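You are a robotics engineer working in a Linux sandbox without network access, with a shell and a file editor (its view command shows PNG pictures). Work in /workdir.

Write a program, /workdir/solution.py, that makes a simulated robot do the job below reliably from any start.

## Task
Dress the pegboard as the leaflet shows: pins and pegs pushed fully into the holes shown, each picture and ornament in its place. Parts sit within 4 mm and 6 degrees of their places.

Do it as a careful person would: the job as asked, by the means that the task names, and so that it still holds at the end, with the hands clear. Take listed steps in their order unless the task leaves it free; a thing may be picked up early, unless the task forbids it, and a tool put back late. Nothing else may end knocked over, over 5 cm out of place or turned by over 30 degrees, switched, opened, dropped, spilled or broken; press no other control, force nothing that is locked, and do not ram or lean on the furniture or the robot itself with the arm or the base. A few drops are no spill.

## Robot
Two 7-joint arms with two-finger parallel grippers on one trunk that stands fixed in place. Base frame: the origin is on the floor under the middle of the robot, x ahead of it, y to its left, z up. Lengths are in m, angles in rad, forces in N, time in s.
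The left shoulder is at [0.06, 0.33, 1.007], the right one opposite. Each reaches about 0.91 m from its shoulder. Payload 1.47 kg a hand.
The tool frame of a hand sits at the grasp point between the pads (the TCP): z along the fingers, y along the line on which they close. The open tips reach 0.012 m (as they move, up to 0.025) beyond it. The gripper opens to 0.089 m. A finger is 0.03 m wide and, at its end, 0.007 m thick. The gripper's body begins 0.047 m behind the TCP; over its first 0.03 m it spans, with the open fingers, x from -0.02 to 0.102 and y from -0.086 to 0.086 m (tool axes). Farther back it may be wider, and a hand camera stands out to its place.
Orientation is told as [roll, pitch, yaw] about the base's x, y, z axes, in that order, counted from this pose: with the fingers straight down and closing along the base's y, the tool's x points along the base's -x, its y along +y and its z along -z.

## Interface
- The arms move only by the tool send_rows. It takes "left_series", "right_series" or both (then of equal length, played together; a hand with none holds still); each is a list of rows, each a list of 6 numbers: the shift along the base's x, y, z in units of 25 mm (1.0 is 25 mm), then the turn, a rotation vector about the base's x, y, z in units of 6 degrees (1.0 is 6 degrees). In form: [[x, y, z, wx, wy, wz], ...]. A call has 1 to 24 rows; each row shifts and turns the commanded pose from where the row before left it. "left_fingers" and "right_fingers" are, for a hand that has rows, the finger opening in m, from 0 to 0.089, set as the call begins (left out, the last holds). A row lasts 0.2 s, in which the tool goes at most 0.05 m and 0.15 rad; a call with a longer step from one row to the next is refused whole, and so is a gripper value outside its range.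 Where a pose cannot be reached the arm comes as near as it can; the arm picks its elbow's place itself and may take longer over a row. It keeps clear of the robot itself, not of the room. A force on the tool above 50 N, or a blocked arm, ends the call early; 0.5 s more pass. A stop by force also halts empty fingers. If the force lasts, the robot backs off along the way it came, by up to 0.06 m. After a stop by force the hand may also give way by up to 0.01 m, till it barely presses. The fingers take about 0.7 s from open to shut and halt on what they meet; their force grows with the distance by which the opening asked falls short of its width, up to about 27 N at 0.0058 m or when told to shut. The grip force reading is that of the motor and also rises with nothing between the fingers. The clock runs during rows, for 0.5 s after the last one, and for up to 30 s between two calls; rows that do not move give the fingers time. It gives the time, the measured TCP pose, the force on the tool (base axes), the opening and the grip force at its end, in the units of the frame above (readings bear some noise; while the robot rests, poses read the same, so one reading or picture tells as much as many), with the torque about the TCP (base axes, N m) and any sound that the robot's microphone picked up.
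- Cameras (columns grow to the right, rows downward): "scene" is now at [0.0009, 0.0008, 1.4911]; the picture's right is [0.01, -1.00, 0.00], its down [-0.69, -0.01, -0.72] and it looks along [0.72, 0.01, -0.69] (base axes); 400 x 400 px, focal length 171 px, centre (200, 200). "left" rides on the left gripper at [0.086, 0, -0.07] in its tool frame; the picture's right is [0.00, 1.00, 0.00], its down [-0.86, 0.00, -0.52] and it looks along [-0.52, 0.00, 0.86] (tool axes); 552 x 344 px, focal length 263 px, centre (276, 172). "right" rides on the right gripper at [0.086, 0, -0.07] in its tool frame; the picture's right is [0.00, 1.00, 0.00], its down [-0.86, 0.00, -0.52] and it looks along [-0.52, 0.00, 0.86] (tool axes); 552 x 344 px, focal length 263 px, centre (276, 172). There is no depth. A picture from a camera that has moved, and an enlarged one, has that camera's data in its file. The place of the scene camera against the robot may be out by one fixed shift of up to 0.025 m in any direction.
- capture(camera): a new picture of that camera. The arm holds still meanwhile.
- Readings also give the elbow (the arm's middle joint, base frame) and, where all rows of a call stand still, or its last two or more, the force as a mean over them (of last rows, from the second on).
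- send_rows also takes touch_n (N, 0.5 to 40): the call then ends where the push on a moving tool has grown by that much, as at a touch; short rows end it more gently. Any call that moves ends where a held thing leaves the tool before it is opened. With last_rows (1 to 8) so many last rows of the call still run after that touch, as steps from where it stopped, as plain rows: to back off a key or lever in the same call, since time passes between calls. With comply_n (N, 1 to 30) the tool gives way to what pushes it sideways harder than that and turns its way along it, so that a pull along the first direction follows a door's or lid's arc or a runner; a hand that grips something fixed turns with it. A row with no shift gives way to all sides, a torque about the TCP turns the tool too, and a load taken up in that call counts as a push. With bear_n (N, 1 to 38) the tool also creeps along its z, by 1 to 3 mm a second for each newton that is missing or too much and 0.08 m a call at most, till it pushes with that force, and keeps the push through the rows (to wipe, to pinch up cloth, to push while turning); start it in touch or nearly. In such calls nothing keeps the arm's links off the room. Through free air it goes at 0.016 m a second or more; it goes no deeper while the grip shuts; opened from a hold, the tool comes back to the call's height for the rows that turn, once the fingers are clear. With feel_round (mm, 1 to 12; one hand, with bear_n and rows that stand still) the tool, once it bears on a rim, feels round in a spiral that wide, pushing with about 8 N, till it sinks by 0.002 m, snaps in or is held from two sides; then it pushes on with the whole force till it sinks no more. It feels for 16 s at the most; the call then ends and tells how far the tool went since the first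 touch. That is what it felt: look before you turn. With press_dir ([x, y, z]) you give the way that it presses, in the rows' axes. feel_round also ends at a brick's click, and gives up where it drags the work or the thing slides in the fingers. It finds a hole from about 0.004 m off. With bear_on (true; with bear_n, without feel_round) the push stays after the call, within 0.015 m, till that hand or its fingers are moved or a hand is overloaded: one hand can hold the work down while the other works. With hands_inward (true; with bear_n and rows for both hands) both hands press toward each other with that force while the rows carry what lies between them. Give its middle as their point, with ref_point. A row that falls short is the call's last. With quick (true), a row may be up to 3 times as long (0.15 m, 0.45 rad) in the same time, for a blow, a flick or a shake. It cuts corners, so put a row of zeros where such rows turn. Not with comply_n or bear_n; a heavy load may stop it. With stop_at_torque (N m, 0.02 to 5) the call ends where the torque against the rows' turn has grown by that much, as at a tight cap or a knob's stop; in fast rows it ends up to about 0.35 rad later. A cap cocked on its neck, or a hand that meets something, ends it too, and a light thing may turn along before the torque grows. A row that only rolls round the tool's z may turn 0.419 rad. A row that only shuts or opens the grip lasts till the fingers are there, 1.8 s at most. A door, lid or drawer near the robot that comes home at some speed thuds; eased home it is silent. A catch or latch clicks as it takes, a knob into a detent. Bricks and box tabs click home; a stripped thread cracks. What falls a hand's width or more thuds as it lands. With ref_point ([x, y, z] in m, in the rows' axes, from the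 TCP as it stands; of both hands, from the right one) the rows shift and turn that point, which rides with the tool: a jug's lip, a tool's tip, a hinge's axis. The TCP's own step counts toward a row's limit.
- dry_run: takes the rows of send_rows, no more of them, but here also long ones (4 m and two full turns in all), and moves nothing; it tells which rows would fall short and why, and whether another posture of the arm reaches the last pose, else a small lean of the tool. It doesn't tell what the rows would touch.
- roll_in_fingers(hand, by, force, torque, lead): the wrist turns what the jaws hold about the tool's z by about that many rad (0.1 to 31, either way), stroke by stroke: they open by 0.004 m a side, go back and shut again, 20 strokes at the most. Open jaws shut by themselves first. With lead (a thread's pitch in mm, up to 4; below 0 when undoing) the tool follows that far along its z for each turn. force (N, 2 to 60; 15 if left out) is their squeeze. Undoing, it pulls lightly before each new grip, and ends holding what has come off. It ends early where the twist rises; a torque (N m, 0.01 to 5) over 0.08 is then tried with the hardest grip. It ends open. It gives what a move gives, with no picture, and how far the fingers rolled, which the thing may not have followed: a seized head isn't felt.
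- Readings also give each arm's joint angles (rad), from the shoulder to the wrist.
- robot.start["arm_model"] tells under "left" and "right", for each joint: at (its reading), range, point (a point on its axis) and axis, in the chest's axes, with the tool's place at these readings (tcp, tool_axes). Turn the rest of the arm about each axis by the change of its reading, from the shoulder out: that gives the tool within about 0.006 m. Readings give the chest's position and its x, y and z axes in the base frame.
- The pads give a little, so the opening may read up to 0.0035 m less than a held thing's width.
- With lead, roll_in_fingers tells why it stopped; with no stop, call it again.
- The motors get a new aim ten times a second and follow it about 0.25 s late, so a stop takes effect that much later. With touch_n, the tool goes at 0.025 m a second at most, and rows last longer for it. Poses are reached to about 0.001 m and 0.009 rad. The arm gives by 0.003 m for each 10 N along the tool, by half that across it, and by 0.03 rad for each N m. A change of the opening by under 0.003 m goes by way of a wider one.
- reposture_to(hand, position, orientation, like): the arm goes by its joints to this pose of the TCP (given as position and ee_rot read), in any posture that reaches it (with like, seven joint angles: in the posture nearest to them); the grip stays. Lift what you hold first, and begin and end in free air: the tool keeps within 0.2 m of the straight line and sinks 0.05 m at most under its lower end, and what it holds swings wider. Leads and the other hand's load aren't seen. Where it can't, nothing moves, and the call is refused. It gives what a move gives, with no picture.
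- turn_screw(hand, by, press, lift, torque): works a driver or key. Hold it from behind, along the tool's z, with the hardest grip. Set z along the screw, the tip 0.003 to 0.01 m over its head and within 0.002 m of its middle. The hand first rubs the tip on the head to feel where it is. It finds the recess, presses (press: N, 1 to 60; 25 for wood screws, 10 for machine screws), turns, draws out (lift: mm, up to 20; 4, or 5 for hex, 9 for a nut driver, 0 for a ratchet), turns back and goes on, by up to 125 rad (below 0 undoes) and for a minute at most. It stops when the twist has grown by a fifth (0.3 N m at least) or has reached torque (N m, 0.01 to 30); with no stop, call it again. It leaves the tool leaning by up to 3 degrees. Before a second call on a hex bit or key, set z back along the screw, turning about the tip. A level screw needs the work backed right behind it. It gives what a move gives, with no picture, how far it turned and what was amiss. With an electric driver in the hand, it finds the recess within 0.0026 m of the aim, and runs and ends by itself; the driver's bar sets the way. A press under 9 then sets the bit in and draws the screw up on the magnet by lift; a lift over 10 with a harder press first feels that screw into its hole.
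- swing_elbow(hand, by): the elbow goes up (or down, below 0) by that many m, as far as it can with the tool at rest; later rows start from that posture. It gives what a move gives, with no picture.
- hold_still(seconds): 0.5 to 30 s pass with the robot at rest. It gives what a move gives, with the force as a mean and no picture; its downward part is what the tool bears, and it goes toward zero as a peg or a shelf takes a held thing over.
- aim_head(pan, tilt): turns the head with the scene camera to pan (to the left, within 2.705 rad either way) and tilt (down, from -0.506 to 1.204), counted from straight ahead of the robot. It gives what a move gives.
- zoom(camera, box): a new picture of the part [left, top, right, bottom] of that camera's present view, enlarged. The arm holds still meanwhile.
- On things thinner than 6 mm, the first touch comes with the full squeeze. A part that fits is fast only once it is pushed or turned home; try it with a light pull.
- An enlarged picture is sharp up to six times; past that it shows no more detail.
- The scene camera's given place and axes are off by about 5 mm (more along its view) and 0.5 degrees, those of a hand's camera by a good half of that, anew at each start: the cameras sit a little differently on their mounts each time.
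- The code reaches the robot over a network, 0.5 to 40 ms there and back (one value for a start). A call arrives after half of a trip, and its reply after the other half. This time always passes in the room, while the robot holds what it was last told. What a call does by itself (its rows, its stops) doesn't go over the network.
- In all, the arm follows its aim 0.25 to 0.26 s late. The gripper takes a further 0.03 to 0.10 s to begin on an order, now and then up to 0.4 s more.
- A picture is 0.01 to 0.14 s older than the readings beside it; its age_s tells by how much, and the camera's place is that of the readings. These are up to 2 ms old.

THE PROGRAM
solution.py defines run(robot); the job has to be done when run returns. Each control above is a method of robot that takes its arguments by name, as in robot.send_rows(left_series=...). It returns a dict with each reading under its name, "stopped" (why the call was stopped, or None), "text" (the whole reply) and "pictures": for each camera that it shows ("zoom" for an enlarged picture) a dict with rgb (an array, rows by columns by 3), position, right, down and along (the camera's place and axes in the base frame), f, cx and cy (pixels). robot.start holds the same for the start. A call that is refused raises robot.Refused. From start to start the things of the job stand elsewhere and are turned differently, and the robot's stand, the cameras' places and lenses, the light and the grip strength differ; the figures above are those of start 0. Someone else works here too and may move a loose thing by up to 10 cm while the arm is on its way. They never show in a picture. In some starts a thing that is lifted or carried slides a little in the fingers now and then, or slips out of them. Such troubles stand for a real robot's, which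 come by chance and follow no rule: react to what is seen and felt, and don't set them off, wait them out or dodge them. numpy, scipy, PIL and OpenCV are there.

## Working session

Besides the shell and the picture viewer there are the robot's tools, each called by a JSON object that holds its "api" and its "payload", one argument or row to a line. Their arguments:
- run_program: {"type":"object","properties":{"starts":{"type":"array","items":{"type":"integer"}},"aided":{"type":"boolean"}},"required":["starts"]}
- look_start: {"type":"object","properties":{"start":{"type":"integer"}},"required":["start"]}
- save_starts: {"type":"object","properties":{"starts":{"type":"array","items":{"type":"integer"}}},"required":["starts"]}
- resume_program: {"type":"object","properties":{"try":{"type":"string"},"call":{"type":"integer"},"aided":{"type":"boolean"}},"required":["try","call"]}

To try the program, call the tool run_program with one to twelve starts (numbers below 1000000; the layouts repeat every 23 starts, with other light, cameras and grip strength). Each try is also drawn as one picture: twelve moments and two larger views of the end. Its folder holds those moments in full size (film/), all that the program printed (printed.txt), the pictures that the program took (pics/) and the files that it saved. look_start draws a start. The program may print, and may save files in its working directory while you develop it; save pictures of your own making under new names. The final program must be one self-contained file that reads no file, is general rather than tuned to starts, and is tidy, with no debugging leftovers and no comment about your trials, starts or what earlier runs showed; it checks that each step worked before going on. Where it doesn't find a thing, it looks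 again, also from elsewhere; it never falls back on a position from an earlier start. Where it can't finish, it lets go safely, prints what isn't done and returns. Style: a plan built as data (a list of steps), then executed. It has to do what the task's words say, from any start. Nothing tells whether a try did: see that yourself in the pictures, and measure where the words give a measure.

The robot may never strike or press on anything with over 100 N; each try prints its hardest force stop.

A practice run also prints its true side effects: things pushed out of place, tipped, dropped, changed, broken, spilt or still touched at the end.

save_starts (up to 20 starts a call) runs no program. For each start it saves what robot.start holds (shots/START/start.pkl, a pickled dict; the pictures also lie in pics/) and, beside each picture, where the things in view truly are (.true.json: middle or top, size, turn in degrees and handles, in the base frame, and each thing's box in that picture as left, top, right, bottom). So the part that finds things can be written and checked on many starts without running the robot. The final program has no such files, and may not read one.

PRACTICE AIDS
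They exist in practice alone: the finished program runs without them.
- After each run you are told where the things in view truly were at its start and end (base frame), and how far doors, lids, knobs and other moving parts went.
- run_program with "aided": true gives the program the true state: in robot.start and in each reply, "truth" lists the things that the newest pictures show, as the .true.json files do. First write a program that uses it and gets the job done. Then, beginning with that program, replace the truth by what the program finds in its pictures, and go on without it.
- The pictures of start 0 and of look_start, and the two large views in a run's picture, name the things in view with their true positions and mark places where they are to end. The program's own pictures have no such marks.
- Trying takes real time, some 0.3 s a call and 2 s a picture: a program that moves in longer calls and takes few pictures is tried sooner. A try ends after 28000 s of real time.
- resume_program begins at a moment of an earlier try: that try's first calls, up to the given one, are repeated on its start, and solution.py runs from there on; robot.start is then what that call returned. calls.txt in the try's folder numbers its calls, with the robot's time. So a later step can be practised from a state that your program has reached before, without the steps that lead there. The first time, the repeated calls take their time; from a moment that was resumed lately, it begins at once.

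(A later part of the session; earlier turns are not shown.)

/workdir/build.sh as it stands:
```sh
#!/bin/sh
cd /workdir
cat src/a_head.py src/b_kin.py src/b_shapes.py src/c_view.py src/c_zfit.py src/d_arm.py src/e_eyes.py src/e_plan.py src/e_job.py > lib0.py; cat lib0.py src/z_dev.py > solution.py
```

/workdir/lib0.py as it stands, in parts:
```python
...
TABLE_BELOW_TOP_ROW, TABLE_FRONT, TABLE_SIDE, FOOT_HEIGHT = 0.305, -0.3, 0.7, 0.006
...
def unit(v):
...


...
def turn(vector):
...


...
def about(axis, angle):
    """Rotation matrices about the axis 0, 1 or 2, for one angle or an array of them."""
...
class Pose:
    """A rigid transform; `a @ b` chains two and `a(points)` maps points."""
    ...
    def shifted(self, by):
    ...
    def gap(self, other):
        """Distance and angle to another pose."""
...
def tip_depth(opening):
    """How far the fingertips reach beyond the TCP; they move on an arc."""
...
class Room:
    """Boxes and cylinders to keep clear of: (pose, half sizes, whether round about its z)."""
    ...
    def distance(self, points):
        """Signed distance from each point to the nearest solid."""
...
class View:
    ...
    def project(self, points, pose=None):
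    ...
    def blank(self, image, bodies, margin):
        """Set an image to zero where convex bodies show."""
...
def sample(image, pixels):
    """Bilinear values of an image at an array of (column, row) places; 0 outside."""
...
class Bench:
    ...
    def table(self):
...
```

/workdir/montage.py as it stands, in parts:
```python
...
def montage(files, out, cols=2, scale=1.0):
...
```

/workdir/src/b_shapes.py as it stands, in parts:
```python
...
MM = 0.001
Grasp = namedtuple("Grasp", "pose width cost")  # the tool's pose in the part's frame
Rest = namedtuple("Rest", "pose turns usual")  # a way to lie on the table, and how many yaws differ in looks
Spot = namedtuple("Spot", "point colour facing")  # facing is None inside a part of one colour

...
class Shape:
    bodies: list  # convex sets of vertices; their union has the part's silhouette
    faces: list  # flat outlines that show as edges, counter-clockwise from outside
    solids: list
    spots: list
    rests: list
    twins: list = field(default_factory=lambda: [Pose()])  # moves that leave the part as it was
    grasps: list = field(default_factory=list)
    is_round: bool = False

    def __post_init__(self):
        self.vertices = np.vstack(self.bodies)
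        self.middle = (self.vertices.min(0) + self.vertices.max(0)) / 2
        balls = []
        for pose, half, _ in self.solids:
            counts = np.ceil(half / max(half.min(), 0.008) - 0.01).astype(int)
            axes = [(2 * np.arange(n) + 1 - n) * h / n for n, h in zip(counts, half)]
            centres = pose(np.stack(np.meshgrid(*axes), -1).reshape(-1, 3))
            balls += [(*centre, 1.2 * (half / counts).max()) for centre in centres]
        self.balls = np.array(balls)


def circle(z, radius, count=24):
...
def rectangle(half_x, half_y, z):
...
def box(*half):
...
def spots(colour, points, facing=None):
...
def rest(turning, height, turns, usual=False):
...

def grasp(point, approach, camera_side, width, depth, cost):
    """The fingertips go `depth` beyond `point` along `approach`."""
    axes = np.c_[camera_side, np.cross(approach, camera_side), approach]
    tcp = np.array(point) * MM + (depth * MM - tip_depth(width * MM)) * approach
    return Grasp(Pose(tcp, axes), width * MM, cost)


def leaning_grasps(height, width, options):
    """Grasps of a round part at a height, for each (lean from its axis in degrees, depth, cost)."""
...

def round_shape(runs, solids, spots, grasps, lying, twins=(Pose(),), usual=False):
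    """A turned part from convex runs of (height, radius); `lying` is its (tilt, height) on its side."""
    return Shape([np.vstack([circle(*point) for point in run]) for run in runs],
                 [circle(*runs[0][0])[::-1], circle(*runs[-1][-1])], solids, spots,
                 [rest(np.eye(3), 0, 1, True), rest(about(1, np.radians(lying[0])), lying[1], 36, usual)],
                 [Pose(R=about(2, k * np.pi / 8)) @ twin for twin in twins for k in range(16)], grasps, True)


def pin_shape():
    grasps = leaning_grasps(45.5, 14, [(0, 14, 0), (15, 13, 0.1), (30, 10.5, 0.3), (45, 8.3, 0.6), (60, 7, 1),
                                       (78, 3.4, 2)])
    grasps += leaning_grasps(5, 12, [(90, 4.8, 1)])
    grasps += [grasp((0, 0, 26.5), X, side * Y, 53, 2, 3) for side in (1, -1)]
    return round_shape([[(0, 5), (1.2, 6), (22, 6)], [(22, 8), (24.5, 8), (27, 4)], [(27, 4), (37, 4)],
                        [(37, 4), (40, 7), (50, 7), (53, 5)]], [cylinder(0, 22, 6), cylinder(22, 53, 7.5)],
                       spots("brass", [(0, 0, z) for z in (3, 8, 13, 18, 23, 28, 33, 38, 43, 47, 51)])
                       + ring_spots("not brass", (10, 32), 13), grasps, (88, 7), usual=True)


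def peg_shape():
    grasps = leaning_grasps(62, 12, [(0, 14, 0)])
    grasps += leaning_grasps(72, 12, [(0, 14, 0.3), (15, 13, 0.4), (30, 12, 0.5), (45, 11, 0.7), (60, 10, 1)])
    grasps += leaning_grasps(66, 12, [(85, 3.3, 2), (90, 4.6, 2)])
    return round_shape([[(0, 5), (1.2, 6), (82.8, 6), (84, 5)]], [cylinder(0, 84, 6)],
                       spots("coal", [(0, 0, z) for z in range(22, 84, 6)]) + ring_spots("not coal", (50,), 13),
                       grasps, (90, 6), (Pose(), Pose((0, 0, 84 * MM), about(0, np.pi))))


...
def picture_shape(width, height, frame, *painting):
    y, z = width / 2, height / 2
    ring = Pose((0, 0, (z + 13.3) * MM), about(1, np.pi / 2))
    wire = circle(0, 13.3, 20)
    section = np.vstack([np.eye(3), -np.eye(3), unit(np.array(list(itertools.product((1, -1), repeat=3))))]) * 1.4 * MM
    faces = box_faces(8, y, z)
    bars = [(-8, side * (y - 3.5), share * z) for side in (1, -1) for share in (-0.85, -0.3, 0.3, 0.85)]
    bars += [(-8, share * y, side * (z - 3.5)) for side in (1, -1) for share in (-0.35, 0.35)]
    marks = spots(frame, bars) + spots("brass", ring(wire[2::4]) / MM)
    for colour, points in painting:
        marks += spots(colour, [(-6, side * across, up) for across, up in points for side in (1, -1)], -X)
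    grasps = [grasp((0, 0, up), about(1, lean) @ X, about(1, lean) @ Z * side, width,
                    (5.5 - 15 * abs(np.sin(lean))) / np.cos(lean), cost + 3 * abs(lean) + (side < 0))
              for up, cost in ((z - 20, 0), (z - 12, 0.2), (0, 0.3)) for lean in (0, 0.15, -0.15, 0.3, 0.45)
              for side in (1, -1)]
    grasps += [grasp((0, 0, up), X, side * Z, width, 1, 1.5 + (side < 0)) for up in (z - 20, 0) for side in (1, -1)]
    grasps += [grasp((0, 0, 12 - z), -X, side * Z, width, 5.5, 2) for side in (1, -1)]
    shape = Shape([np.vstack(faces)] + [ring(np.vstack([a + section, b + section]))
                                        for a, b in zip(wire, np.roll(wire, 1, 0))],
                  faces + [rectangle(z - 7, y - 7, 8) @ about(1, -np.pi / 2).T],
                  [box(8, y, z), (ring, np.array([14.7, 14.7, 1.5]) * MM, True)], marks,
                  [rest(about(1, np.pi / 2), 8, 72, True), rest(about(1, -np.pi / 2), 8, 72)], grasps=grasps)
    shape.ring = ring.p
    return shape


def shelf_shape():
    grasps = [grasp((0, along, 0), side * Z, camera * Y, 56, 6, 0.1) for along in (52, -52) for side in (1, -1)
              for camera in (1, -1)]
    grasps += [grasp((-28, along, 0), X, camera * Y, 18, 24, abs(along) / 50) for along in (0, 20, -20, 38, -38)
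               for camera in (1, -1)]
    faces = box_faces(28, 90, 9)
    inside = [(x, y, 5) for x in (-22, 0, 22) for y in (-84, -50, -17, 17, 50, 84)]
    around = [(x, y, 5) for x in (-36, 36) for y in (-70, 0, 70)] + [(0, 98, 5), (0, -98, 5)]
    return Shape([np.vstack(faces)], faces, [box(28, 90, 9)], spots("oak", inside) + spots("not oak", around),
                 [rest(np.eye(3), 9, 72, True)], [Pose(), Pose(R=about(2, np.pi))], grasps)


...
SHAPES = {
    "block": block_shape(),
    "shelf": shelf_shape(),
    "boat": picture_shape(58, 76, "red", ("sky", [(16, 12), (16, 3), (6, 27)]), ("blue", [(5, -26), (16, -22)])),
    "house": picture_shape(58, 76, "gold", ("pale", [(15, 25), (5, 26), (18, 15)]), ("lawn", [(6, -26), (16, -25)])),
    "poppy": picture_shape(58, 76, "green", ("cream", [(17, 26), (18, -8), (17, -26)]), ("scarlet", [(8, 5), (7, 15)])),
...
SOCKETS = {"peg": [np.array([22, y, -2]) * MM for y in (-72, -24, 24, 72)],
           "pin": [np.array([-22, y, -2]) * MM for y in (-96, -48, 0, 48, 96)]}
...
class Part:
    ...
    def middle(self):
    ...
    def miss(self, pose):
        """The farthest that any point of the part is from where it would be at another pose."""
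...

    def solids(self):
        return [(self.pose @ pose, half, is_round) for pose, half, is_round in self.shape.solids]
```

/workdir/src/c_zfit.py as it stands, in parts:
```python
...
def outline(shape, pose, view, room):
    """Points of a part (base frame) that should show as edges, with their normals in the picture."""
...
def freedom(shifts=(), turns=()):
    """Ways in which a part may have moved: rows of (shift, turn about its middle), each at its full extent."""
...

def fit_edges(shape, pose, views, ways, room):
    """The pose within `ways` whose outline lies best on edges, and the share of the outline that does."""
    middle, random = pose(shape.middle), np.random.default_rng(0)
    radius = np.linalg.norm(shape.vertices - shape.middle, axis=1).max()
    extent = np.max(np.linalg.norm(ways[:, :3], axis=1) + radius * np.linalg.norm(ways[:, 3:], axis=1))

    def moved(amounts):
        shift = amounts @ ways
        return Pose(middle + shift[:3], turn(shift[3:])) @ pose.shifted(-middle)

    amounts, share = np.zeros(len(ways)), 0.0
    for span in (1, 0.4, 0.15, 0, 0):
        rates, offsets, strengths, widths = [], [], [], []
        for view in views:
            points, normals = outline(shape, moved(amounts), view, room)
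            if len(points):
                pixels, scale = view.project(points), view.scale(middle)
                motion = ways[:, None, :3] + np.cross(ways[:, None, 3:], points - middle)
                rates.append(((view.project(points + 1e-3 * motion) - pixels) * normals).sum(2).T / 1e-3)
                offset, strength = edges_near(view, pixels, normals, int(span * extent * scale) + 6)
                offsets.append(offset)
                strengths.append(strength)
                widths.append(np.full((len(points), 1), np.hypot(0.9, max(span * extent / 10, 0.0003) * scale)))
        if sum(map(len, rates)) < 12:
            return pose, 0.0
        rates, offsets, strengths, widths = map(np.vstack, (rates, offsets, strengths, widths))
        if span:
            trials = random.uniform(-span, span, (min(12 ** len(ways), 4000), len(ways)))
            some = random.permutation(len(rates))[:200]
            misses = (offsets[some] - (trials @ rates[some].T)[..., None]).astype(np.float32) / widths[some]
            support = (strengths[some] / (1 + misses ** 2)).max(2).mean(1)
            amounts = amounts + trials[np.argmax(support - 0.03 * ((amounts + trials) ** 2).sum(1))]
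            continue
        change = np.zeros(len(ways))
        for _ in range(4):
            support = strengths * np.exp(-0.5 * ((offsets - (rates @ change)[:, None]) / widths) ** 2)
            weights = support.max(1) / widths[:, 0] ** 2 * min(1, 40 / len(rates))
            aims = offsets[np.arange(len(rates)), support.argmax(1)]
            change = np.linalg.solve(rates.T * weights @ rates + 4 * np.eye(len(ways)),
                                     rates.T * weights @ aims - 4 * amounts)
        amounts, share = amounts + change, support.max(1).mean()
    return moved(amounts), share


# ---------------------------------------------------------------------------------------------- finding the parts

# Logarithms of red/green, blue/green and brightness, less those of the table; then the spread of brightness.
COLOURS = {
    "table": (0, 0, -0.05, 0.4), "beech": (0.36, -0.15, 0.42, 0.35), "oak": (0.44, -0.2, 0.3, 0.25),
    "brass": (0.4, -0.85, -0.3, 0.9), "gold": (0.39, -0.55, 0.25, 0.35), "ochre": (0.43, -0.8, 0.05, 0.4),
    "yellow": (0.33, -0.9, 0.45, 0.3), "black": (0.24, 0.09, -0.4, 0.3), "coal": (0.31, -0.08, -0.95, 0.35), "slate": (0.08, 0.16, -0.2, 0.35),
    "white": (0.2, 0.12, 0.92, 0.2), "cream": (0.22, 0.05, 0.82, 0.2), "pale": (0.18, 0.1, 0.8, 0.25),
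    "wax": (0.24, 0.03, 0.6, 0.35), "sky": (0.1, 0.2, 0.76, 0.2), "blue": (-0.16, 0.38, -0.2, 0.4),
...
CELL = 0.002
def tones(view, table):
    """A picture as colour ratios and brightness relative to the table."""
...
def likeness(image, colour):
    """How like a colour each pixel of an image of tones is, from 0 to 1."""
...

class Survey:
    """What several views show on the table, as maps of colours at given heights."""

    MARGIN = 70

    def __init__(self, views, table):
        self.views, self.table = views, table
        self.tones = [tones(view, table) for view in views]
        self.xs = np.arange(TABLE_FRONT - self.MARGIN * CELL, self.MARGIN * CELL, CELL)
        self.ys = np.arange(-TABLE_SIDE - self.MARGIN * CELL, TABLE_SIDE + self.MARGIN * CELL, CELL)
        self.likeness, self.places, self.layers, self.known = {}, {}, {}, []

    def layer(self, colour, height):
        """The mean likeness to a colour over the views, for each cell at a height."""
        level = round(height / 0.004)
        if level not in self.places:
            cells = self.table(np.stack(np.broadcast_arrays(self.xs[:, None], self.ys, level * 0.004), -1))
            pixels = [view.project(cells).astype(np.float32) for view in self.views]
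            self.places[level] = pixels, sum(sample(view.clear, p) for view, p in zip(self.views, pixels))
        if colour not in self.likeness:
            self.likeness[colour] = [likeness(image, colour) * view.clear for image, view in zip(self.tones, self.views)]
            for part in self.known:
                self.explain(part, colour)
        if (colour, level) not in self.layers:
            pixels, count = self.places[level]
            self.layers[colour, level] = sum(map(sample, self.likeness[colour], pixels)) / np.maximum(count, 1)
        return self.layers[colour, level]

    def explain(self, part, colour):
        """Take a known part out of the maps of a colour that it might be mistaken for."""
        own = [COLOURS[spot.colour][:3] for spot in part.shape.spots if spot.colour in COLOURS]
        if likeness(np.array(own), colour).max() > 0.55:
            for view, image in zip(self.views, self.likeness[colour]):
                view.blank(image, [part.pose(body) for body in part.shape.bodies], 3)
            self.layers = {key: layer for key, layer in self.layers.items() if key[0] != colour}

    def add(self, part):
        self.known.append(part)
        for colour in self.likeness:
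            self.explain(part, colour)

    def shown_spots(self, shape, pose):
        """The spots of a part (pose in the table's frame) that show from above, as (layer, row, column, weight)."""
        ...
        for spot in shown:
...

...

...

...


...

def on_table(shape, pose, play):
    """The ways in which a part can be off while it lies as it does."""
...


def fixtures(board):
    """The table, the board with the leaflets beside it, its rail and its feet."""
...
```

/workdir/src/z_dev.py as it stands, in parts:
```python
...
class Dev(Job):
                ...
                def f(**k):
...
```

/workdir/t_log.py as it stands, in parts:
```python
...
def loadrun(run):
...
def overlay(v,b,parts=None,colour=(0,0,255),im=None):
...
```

View /workdir/v/a.png

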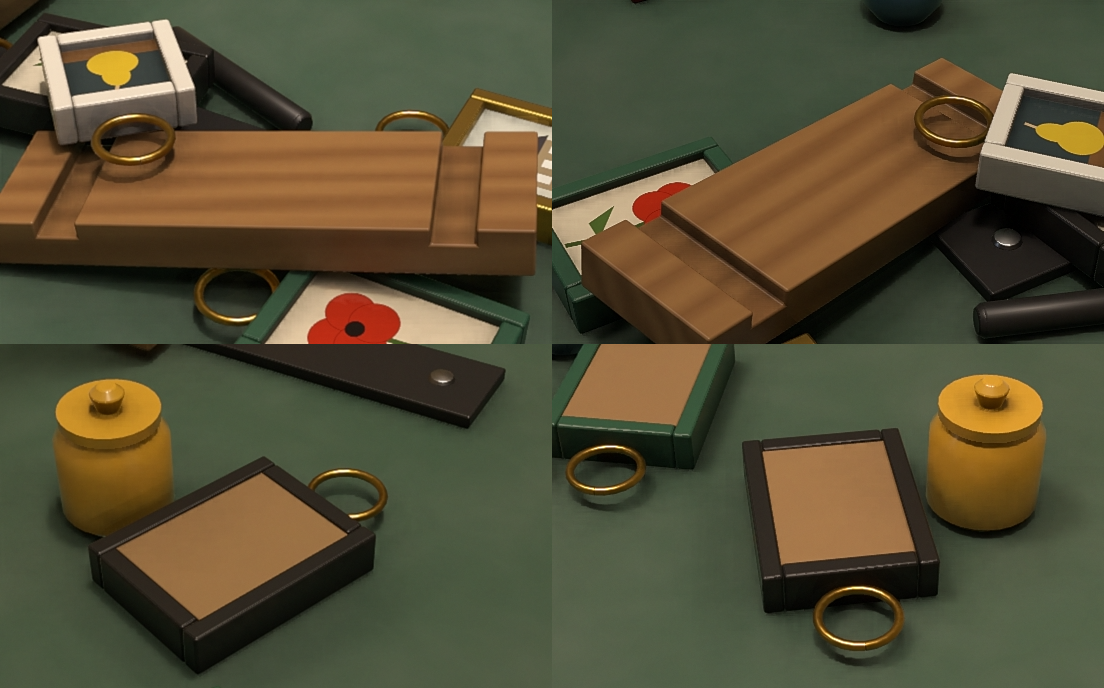

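```bash
cd /workdir && cp -r src v/src_021 && cat t_sur.py t_cal.py | head -70; python - <<'E'
def sub(path, old, new):
    s=open(path).read(); assert s.count(old)==1,(path,old,s.count(old)); open(path,'w').write(s.replace(old,new))
p='src/b_shapes.py'
sub(p,'''Grasp = namedtuple("Grasp", "pose width cost")  # the tool's pose in the part's frame
''','''Grasp = namedtuple("Grasp", "pose width cost")  # the tool's pose in the part's frame
AWKWARD = 3  # grasps that cost this much serve only to move a part, not to fit it
''')
sub(p,'''def grasp(point, approach, camera_side, width, depth, cost):
    """The fingertips go `depth` beyond `point` along `approach`."""
    axes = np.c_[camera_side, np.cross(approach, camera_side), approach]
    tcp = np.array(point) * MM + (depth * MM - tip_depth(width * MM)) * approach
    return Grasp(Pose(tcp, axes), width * MM, cost)
''','''def grasp(point, approach, camera_side, width, depth, cost, aside=0):
    """The fingertips go `depth` beyond `point` along `approach`; the point is `aside` from the pads' middle."""
    axes = np.c_[camera_side, np.cross(approach, camera_side), approach]
    tcp = np.array(point) * MM + (depth * MM - tip_depth(width * MM)) * approach - aside * MM * camera_side
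    return Grasp(Pose(tcp, axes), width * MM, cost)
''')
sub(p,'''def round_shape(''','''def corner_grasps(height, width, leans):
    """Grasps of a lying rod with a corner of the pads, for leans from its axis in degrees."""
    return [grasp((0, 0, height), about(1, lean) @ -Z, about(1, lean) @ X, width, 3.2, AWKWARD + 1,
                  -11 * np.sign(np.sin(2 * lean))) for degrees in leans for lean in np.radians([degrees, -degrees])]


def end_grasps(length):
    """Grasps of a lying rod by its two ends."""
    return [grasp((0, 0, length / 2), X, side * Y, length, 3.2, AWKWARD + 0.5 * bool(aside), aside)
            for side in (1, -1) for aside in (0, 11, -11)]


def round_shape(''')
sub(p,'''    grasps += leaning_grasps(5, 12, [(90, 4.8, 1)])
    grasps += [grasp((0, 0, 26.5), X, side * Y, 53, 2, 3) for side in (1, -1)]
''','''    grasps += leaning_grasps(5, 12, [(90, 4.8, 1)])
    grasps += end_grasps(53) + corner_grasps(45, 14, (45, 65)) + corner_grasps(9, 12, (115, 135))
''')
sub(p,'''(90, 4.6, 2)])
''','''(90, 4.6, 2)])
    grasps += end_grasps(84) + corner_grasps(66, 12, (45, 65))
''')
sub(p,'''    bars = [(-8, side * (y - 3.5), share * z) for side in (1, -1) for share in (-0.85, -0.3, 0.3, 0.85)]
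    bars += [(-8, share * y, side * (z - 3.5)) for side in (1, -1) for share in (-0.35, 0.35)]
    marks = spots(frame, bars) + spots("brass", ring(wire[2::4]) / MM)
''','''    marks, shares = spots("brass", ring(wire[2::4]) / MM), (-0.85, -0.3, 0.3, 0.85)
    for side in (1, -1):
        marks += spots(frame, [(8 * side, way * (y - 3.5), share * z) for way in (1, -1) for share in shares], side * X)
        marks += spots(frame, [(8 * side, share * y, way * (z - 3.5)) for way in (1, -1) for share in (-0.35, 0.35)], side * X)
        marks += spots(frame, [(x, side * y, share * z) for x in (-4, 4) for share in shares], side * Y)
        marks += spots(frame, [(x, share * y, side * z) for x in (-4, 4) for share in (-0.8, 0.8)], side * Z)
        marks += spots("card", [(8, side * (y - 12), share * (z - 12)) for share in (-1, -0.3, 0.3, 1)], X)
''')
sub(p,'''    grasps += [grasp((0, 0, 12 - z), -X, side * Z, width, 5.5, 2) for side in (1, -1)]
''','''    grasps += [grasp((0, 0, up), about(1, lean) @ -X, about(1, lean) @ Z * side, width, depth, AWKWARD + abs(lean))
               for up in (12 - z, z - 12) for lean, depth in ((0, 5.5), (0.4, 0), (-0.4, 0)) for side in (1, -1)]
    grasps += [grasp(-half * way, way, side * np.cross(way, X), 16, 12, AWKWARD + 1)
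               for half, way in ((y, Y), (y, -Y), (z, Z)) for side in (1, -1)]
    rests = [rest(about(1, np.pi / 2), 8, 72, True), rest(about(1, -np.pi / 2), 8, 72), rest(np.eye(3), z, 36),
             rest(about(0, np.pi / 2), y, 36)]
''')
sub(p,'''                  faces + [rectangle(z - 7, y - 7, 8) @ about(1, -np.pi / 2).T],
                  [box(8, y, z), (ring, np.array([14.7, 14.7, 1.5]) * MM, True)], marks,
                  [rest(about(1, np.pi / 2), 8, 72, True), rest(about(1, -np.pi / 2), 8, 72)], grasps=grasps)
''','''                  faces + [rectangle(z - 7, y - 7, 8) @ about(1, side * np.pi / 2).T for side in (1, -1)],
                  [box(8, y, z), (ring, np.array([14.7, 14.7, 1.5]) * MM, True)], marks, rests, grasps=grasps)
''')
sub(p,'''    inside = [(x, y, 5) for x in (-22, 0, 22) for y in (-84, -50, -17, 17, 50, 84)]
    around = [(x, y, 5) for x in (-36, 36) for y in (-70, 0, 70)] + [(0, 98, 5), (0, -98, 5)]
    return Shape([np.vstack(faces)], faces, [box(28, 90, 9)], spots("oak", inside) + spots("not oak", around),
                 [rest(np.eye(3), 9, 72, True)], [Pose(), Pose(R=about(2, np.pi))], grasps)
''','''    grooves = [rectangle(28, 7.5, 9) @ about(0, np.pi).T + (0, y * MM, 0) for y in (65, -65)]
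    grooves += [rectangle(3, 7.5, 28) @ about(1, side * np.pi / 2).T + (0, y * MM, -6 * MM) for y in (65, -65)
                for side in (1, -1)]
    inside = [(x, y, 0) for x in (-22, 0, 22) for y in (-84, -50, -17, 17, 50, 84)]
    around = [(x, y, 0) for x in (-40, 40) for y in (-70, 0, 70)] + [(0, 102, 0), (0, -102, 0)]
    return Shape([np.vstack(faces)], faces + grooves, [box(28, 90, 9)], spots("oak", inside) + spots("not oak", around),
                 [rest(np.eye(3), 9, 72, True), rest(about(1, np.pi), 9, 72), rest(about(1, np.pi / 2), 28, 72)],
                 [Pose(), Pose(R=about(2, np.pi))], grasps)
''')
sub(p,'''        self.balls = np.array(balls)
''','''        self.balls = np.array(balls)
        self.flips = [Pose(self.middle, turning) @ Pose(-self.middle) for turning in self.look_alikes]
''')
sub(p,'''    is_round: bool = False
''','''    is_round: bool = False
    look_alikes: tuple = (np.eye(3),)  # turns about the middle that only a close look tells apart
''')
sub(p,'''grasps, True)
''','''grasps, True,
                 (np.eye(3), about(0, np.pi)))
''')
sub(p,'''                 [Pose(), Pose(R=about(2, np.pi))], grasps)
''','''                 [Pose(), Pose(R=about(2, np.pi))], grasps, look_alikes=(np.eye(3), about(1, np.pi)))
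''')
sub(p,'''    def solids(self):
        return [(self.pose @ pose''','''    def is_at(self, pose):
        """Whether the part would look much the same at another pose."""
        return any(self.miss(pose @ twin) < 0.006 for twin in self.shape.twins)

    def solids(self):
        return [(self.pose @ pose''')

p='src/c_zfit.py'
sub(p,'''def fit_edges(shape, pose, views, ways, room):
    """The pose within `ways` whose outline lies best on edges, and the share of the outline that does."""''','''def fit_edges(shape, pose, views, ways, room, spans=(1, 0.4, 0.15)):
    """The pose within `ways` whose outline lies best on edges, and the share of the outline that does.

    The search narrows down by `spans`, shares of the ways' extent, and ends with least squares.
    """''')
sub(p,'''    for span in (1, 0.4, 0.15, 0, 0):''','''    for span in (*spans, 0, 0):''')
sub(p,'''            trials = random.uniform(-span, span, (min(12 ** len(ways), 4000), len(ways)))
            some = random.permutation(len(rates))[:200]
            misses = (offsets[some] - (trials @ rates[some].T)[..., None]).astype(np.float32) / widths[some]
            support = (strengths[some] / (1 + misses ** 2)).max(2).mean(1)
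            amounts = amounts + trials[np.argmax(support - 0.03 * ((amounts + trials) ** 2).sum(1))]
            continue
''','''            some = random.permutation(len(rates))[:200]
            best = np.zeros((1, len(ways)))
            for spread in (1, 0.35, 0.15):
                count = min(12 ** len(ways), 1500)
                steps = random.uniform(-spread * span, spread * span, (count, len(ways)))
                trials = np.vstack([best, best[np.arange(count) % len(best)] + steps])
                misses = ((offsets[some] - (trials @ rates[some].T)[..., None]) / widths[some]).astype(np.float32)
                support = (strengths[some] / (1 + misses ** 2)).max(2).mean(1)
                best = trials[np.argsort(0.03 * ((amounts + trials) ** 2).sum(1) - support)[:12]]
            amounts = amounts + best[0]
            continue
''')
sub(p,'''    return moved(amounts), share

''','''    return moved(amounts), share


def measure(shape, pose, views, ways, room):
    """Like fit_edges, but a fit close by counts unless one farther off is clearly better."""
    near, far = [fit_edges(shape, pose, views, ways, room, spans) for spans in ((0.15,), (1, 0.4, 0.15))]
    return far if far[1] > near[1] + 0.07 else near

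''')
s=open(p).read(); a=s.index('class Survey:'); b=s.index('def on_table(')
s=s[:a]+'''class Survey:
    """What several views show on the table, told by colours and then by edges."""

    MARGIN = 70

    def __init__(self, views, board, known, stacked=False):
        self.views, self.table, self.fixtures = views, board @ Pose((0, 0, -TABLE_BELOW_TOP_ROW)), fixtures(board)
        self.known, self.stacked, self.ruled_out = list(known), stacked, []
        self.tones = [tones(view, self.table) for view in views]
        self.xs = np.arange(TABLE_FRONT - self.MARGIN * CELL, self.MARGIN * CELL, CELL)
        self.ys = np.arange(-TABLE_SIDE - self.MARGIN * CELL, TABLE_SIDE + self.MARGIN * CELL, CELL)
        self.maps, self.places, self.layers = {}, {}, {}
        self.random = np.random.default_rng(0)

    @property
    def room(self):
        return Room(self.fixtures + [solid for part in self.known for solid in part.solids()])

    def colour_maps(self, colour):
        """For each view, how like a colour its pixels are, leaving out the known parts."""
        if colour not in self.maps:
            self.maps[colour] = [likeness(image, colour) * view.clear for image, view in zip(self.tones, self.views)]
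            for part in self.known:
                self.explain(part, colour)
        return self.maps[colour]

    def explain(self, part, colour):
        """Take a known part out of the maps of a colour that it might be mistaken for, unless things may lie on it."""
        own = [COLOURS[spot.colour][:3] for spot in part.shape.spots if spot.colour in COLOURS]
        if likeness(np.array(own), colour).max() > 0.55:
            bodies = part.shape.bodies[self.stacked and not part.shape.is_round and not part.step:]
            for view, image in zip(self.views, self.maps[colour]):
                view.blank(image, map(part.pose, bodies), 3)
            self.layers = {key: layer for key, layer in self.layers.items() if key[0] != colour}

    def add(self, part):
        self.known.append(part)
        for colour in self.maps:
            self.explain(part, colour)

    def match(self, shape, turnings, middles):
        """How well the colours match a part, for arrays of its axes and of places of its middle."""
        offsets = np.array([spot.point for spot in shape.spots]) - shape.middle
        points, total, count = offsets @ turnings.transpose(0, 2, 1) + middles[:, None], 0, 0
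        for index, view in enumerate(self.views):
            pixels, sight = view.project(points), np.einsum("nij,ni->nj", turnings, unit(view.pose.p - middles))
            for spot, places, shown in zip(shape.spots, pixels.transpose(1, 0, 2), sample(view.clear, pixels).T):
                facing = 1 if spot.facing is None else (1.5 * sight @ spot.facing).clip(0, 1)
                alike = sample(self.colour_maps(spot.colour.removeprefix("not "))[index], places)
                total = total + facing * alike * (1 if spot.colour in COLOURS else -0.4)
                count = count + facing * shown * (spot.colour in COLOURS)
        return total / (count + 1)

    def credit(self, shape, pose, ways):
        """A pose refined by its edges, and how credible it is by these and its colours."""
        room = self.room
        fitted, share = fit_edges(shape, pose, self.views, ways, room)
        match = self.match(shape, np.array([pose.R, fitted.R]), np.array([pose(shape.middle), fitted(shape.middle)]))
        return match.max() * share * (room.distance(fitted(shape.middle)) > 0.002), fitted

    # -- all over the table, for parts that lie flat

    def layer(self, colour, height):
        """The mean likeness to a colour over the views, for each cell at a height."""
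        level = round(height / 0.004)
        if level not in self.places:
            cells = self.table(np.stack(np.broadcast_arrays(self.xs[:, None], self.ys, level * 0.004), -1))
            pixels = [view.project(cells).astype(np.float32) for view in self.views]
            self.places[level] = pixels, sum(sample(view.clear, p) for view, p in zip(self.views, pixels))
        maps = self.colour_maps(colour)
        if (colour, level) not in self.layers:
            pixels, count = self.places[level]
            self.layers[colour, level] = sum(map(sample, maps, pixels)) / np.maximum(count, 1)
        return self.layers[colour, level]

    def scores(self, shape, pose):
        """How well the colours match a part at a pose in the table's frame, shifted to each cell of the table."""
        shown = [spot for spot in shape.spots if spot.facing is None or (pose.R @ spot.facing)[2] > 0.5]
        total = 0
        for spot in shown:
            x, y, z = pose(spot.point)
            layer = self.layer(spot.colour.removeprefix("not "), max(z, 0))
            layer = layer[self.MARGIN + round(x / CELL):, self.MARGIN + round(y / CELL):]
            total = total + (1 if spot.colour in COLOURS else -0.4) * layer[:len(self.xs) - 2 * self.MARGIN,
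                                                                            :len(self.ys) - 2 * self.MARGIN]
        return total / sum(spot.colour in COLOURS for spot in shown)

    def guesses(self, shape, way, rise=0, count=3):
        """The (score, pose) at which the colours best match a part that lies in a given way."""
        centred = way.pose.shifted(rise * Z - way.pose(shape.middle) * (1, 1, 0))
        poses = [Pose(R=about(2, k * 2 * np.pi / way.turns)) @ centred for k in range(way.turns)]
        scores = np.array([self.scores(shape, pose) for pose in poses])
        best, found, room = scores.max(0), [], self.room
        while len(found) < count and best.max() > max(0.25, 0.6 * scores.max()):
            i, j = np.unravel_index(best.argmax(), best.shape)
            pose = self.table @ poses[scores[:, i, j].argmax()].shifted((self.xs[self.MARGIN + i], self.ys[self.MARGIN + j], 0))
            if room.distance(pose(shape.middle)) > -0.002:
                found.append((best.max(), pose))
            best[max(i - 10, 0):i + 11, max(j - 10, 0):j + 11] = 0
        return found

    def find(self, kind, expected=()):
        """The (credit, part) of a kind that is most credible and not yet known; the credit is 0 if none shows."""
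        shape = SHAPES[kind]
        if self.stacked:
            guesses = [guess for way in shape.rests for rise in (0, 0.014, 0.028) for guess in self.guesses(shape, way, rise)]
            places = []
            for _, pose in sorted(guesses, key=lambda guess: -guess[0]):
                if all(np.linalg.norm(pose(shape.middle) - other) > 0.025 for other in places + self.ruled_out):
                    places.append(pose(shape.middle))
            found = [self.search(shape, place) for place in places[:5]]
        else:
            poses = [part.pose @ Pose(socket * (side, 1, 1)) for part in self.known if part.kind == "block"
                     for socket in SOCKETS.get(kind, ()) for side in (1, -1)]
            poses += [rested(shape, pose, Room(self.fixtures)) for way in shape.rests if way.usual
                      for _, pose in self.guesses(shape, way)]
            poses = [pose for pose in [*expected, *poses]
                     if all(np.linalg.norm(pose(shape.middle) - other) > 0.025 for other in self.ruled_out)]
            found = [(0, Pose())]
            for pose in poses:
                if 0.85 * self.match(shape, pose.R[None], pose(shape.middle)[None])[0] > max(0.25, *(f[0] for f in found)):
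                    found.append(self.credit(shape, pose, on_table(shape, pose, 0.005)))
        credit, pose = max(found, key=lambda pair: pair[0], default=(0, Pose()))
        return credit, Part(kind, pose)

    # -- near one place, for parts that lie anyhow

    def search(self, shape, place):
        """The most credible (credit, pose) of a part that lies anyhow near a place."""
        random, corners, count = self.random, shape.vertices[::3 if shape.is_round else 1][:96] - shape.middle, 8000
        spin = about(2, random.uniform(0, 2 * np.pi, count))
        turnings = turn(random.normal(0, 1, (count, 3)) * random.uniform(0, 0.8, (count, 1)) ** 2) @ spin
        turnings = turnings @ np.array([way.pose.R for way in shape.rests])[np.arange(count) % len(shape.rests)]
        middles = place + random.normal(0, 0.01, (count, 3))
        for spread in 0.8 ** np.arange(12):
            middles[:, 2] = np.maximum(middles[:, 2], self.table.p[2] - (turnings[:, 2] @ corners.T).min(1))
            scores = self.match(shape, turnings, middles).reshape(40, -1)
            best = scores.argmax(1) + np.arange(40) * scores.shape[1]
            poses = [Pose(middles[i], turnings[i]) @ Pose(-shape.middle) for i in best[np.argsort(-scores.max(1))]]
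            steps = spread * random.normal(0, 1, (40, 30, 6)) * random.uniform(0, 1, (40, 30, 1)) * (np.arange(30) > 0)[:, None]
            middles = (middles[best, None] + 0.012 * steps[..., :3]).reshape(-1, 3)
            turnings = turn(0.4 * steps[..., 3:].reshape(-1, 3)) @ np.repeat(turnings[best], 30, 0)
        distinct = []
        for pose in poses[:12]:
            if all(np.linalg.norm(pose(shape.middle) - other(shape.middle)) > 0.006
                   or abs(pose.R[:, 2] @ other.R[:, 2]) < 0.95 or not shape.is_round and pose.gap(other)[1] > 0.3
                   for other in distinct):
                distinct.append(pose)
        found = [self.credit(shape, pose @ flip, freedom(0.006 * np.eye(3), 0.15 * np.eye(3)))
                 for pose in distinct[:3] for flip in shape.flips]
        room = self.room
        return max(found, key=lambda pair: pair[0] * sum(len(outline(shape, pair[1], view, room)[0])
                                                         for view in self.views) ** 0.4)


def rested(shape, pose, room):
    """A pose raised, if need be, so that the part stands on a foot of the board instead of in it."""
    below = pose(shape.middle) * (1, 1, 0) + Z * (pose(shape.vertices)[:, 2].min() + 0.003)
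    return pose.shifted(FOOT_HEIGHT * Z) if room.distance(below) < 0 else pose


'''+s[b:]
s=s.replace('''"oak": (0.44, -0.2, 0.3, 0.25),
''','''"oak": (0.44, -0.2, 0.3, 0.25),
    "card": (0.45, -0.18, 0.36, 0.25),
''')
open(p,'w').write(s)
E
./build.sh; cat > t_odd.py <<'E'
"""Offline: search on the close views of dropped parts."""
from t_log import *
import time
np.set_printoptions(precision=1,suppress=True)
ims=[]
for run in sys.argv[1:]:
    V,b=loadrun(run); C=[v for v in V if isinstance(v.tag,tuple)]
    for i in range(0,len(C)-3,4):
        vs=C[i:i+4]; _,kind,t=vs[0].tag; sh=SHAPES[kind]; t0=time.time()
        S=Survey(vs,b,[],True); c,P=S.search(sh,np.array(t['centre'])+(0.006,-0.006,0.004))
        tilt=np.degrees(np.arccos(P.R[2,2]))
        print(run[-2:],vs[0].n,kind,round(c,2),(P(sh.middle)-t['centre'])*1000,round(tilt),t['tilt'],f'{time.time()-t0:.0f}s',flush=True)
        v=vs[0]; v.parts=[Part(kind,P)]; ims.append(overlay(v,b)[:,100:452].copy())
montage(ims,'v/a.png',6,0.55)
E
OMP_NUM_THREADS=1 python t_odd.py 022_start24 022_start27 022_start33
```

```text
from t_truth import *
from montage import montage
import t_cal
COUNT={'shelf':2,'peg':4,'pin':5}
def views_of(s,tags=('table','top')):
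    V,b,T=load(s); out=[]
    for tag,v in V:
        if tag in tags:
            if v.camera!='scene':
                for side in (1,-1): v.blank(v.clear,[v.carrier(finger_corners(0.089)*(1,side,1))],2)
            out.append(v)
    return out,b,true_parts(T)
if __name__=='__main__':
  for s in map(int,sys.argv[1:]):
    views,b,TP=views_of(s); table=b@Pose((0,0,-0.305)); t0=time.time()
    S=Survey(views,table); line=[]
    for kind,shape in SHAPES.items():
        for n in range(STOCK[kind]+1):
            p=S.find(kind,fixtures(b),n==STOCK[kind])
            if n==STOCK[kind]:
                if p: line.append(f'[EXTRA {S.credit:.2f} {b.inv(p.middle).round(2)}]')
                break
            if p is None: line.append('MISSING'); continue
            S.add(p)
            c=[t for t in TP if t.kind==kind]; e=min([np.linalg.norm((t.middle-p.middle)) for t in c],default=np.nan)
            line.append(f"{kind if n==0 else ''} {S.credit:.2f}"+(f"/{e*1000:.1f}" if e>0.0015 and kind!='candle' else ''))
    print(s,f'{time.time()-t0:.0f}s',*line)
from lib0 import *
import pickle,time,sys,os
np.set_printoptions(precision=4, suppress=True, linewidth=170)
def load(s, verbose=False):
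    D=pickle.load(open(f'runs/012_start{s}/log.pkl','rb')); L=D['log']; mounts={k:Pose(*m) for k,m in D['mounts'].items()}
    V=[(l['tag'],View(l['cam'],l['pic'],Pose(*l['carrier']),mounts)) for l in L]
    truth=[]
    for l in L:
        for t in l['truth'] or []:
            if not any(u['name']==t['name'] and np.allclose(u['centre'],t['centre'],atol=0.004) for u in truth): truth.append(t)
    cache=f'v/cal{s}.pkl'
    if os.path.exists(cache) and not verbose:
        b,c=pickle.load(open(cache,'rb')); b=Pose(*b); mounts.update({k:Pose(*m) for k,m in c.items()}); return V,b,truth
    v=[v for t,v in V if t=='search'][0]
    b,sc=search_board(v, [(0.72, 0.95), (-0.2, 0.35), (1.0, 1.1), (-0.08, 0.08)], 0.004)
    B=[v for t,v in V if t=='board']; S=[]
    bs,_=search_board(B[0],[(c-0.024,c+0.024) for c in b.p]+[(0,0)],0.002)
    S.append((B[0],*measure_holes(B[0],bs,0.006)))
    bh,sc=search_board(B[1],[(c-0.04,c+0.04) for c in b.p]+[(-0.04,0.04)],0.002)
    for v in B[1:]:
        bv,_=search_board(v,[(c-0.012,c+0.012) for c in bh.p]+[(0,0)],0.002)
        S.append((v,*measure_holes(v,bv,0.005)))
    m0=dict(mounts); b,c,e=calibrate(S,bh,mounts); mounts.update(c)
    pickle.dump(((b.p,b.R),{k:(m.p,m.R) for k,m in c.items()}),open(cache,'wb'))
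    if verbose:
        print(s,[len(s[1]) for s in S],b.p,turn_of(b.R)[2].round(4),round(e,2),'rms',np.array([np.sqrt(np.mean((v.project(b(HOLES[i]))-p)**2)).round(2) for v,i,p in S if len(i)]))
        print('    ',*[f"{k} {((m0[k].inv@c[k]).p*1000).round(1)} {(turn_of((m0[k].inv@c[k]).R)*1000).round(1)}" for k in c], len(truth))
    return V,b,truth
if __name__=='__main__':
    for s in range(12): load(s,True)
24 238 peg 0.38 [ 0.6  0.1 -0.4] 89 90 2s
27 242 peg 0.48 [ 0.1 -0.1 -0.4] 65 65 2s
27 252 peg 0.49 [-0.1 -0.4 -0.8] 8 8 2s
27 262 shelf 0.69 [ 0.2 -0.3 -0.5] 4 4 4s
27 273 fern 0.43 [-0.2  0.2 -0.2] 90 90 3s
27 285 pin 0.21 [ 19.9 -46.6  26.9] 70 92 2s
27 296 poppy 0.37 [ 0.   0.3 -0.7] 90 90 3s
33 249 peg 0.39 [ 0.1  0.5 -0.2] 90 90 2s
33 259 shelf 0.51 [-0.1  0.2 -0.2] 172 172 4s
33 271 fern 0.25 [-1.2 -0.1  0.7] 90 90 3s
33 284 pin 0.44 [-0.4  0.   0. ] 92 92 2s
33 296 pear 0.52 [ 0.1  0.  -1.2] 88 88 2s
33 306 pin 0.59 [-0.7  0.3  0.1] 92 92 1s
```

```bash
cd /workdir && cat build.sh && wc -l src/*.py
```

```text
#!/bin/sh
cd /workdir
cat src/a_head.py src/b_kin.py src/b_shapes.py src/c_view.py src/c_zfit.py src/d_arm.py src/e_eyes.py src/e_plan.py src/e_job.py > lib0.py; cat lib0.py src/z_dev.py > solution.py
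   139 src/a_head.py
   169 src/b_kin.py
   244 src/b_shapes.py
   128 src/c_view.py
   335 src/c_zfit.py
   227 src/d_arm.py
   147 src/e_eyes.py
   366 src/e_job.py
   248 src/e_plan.py
    38 src/x_base.py
    59 src/x_collect.py
    45 src/x_drop.py
    43 src/x_kin.py
    67 src/z_dev.py
  2255 total
```

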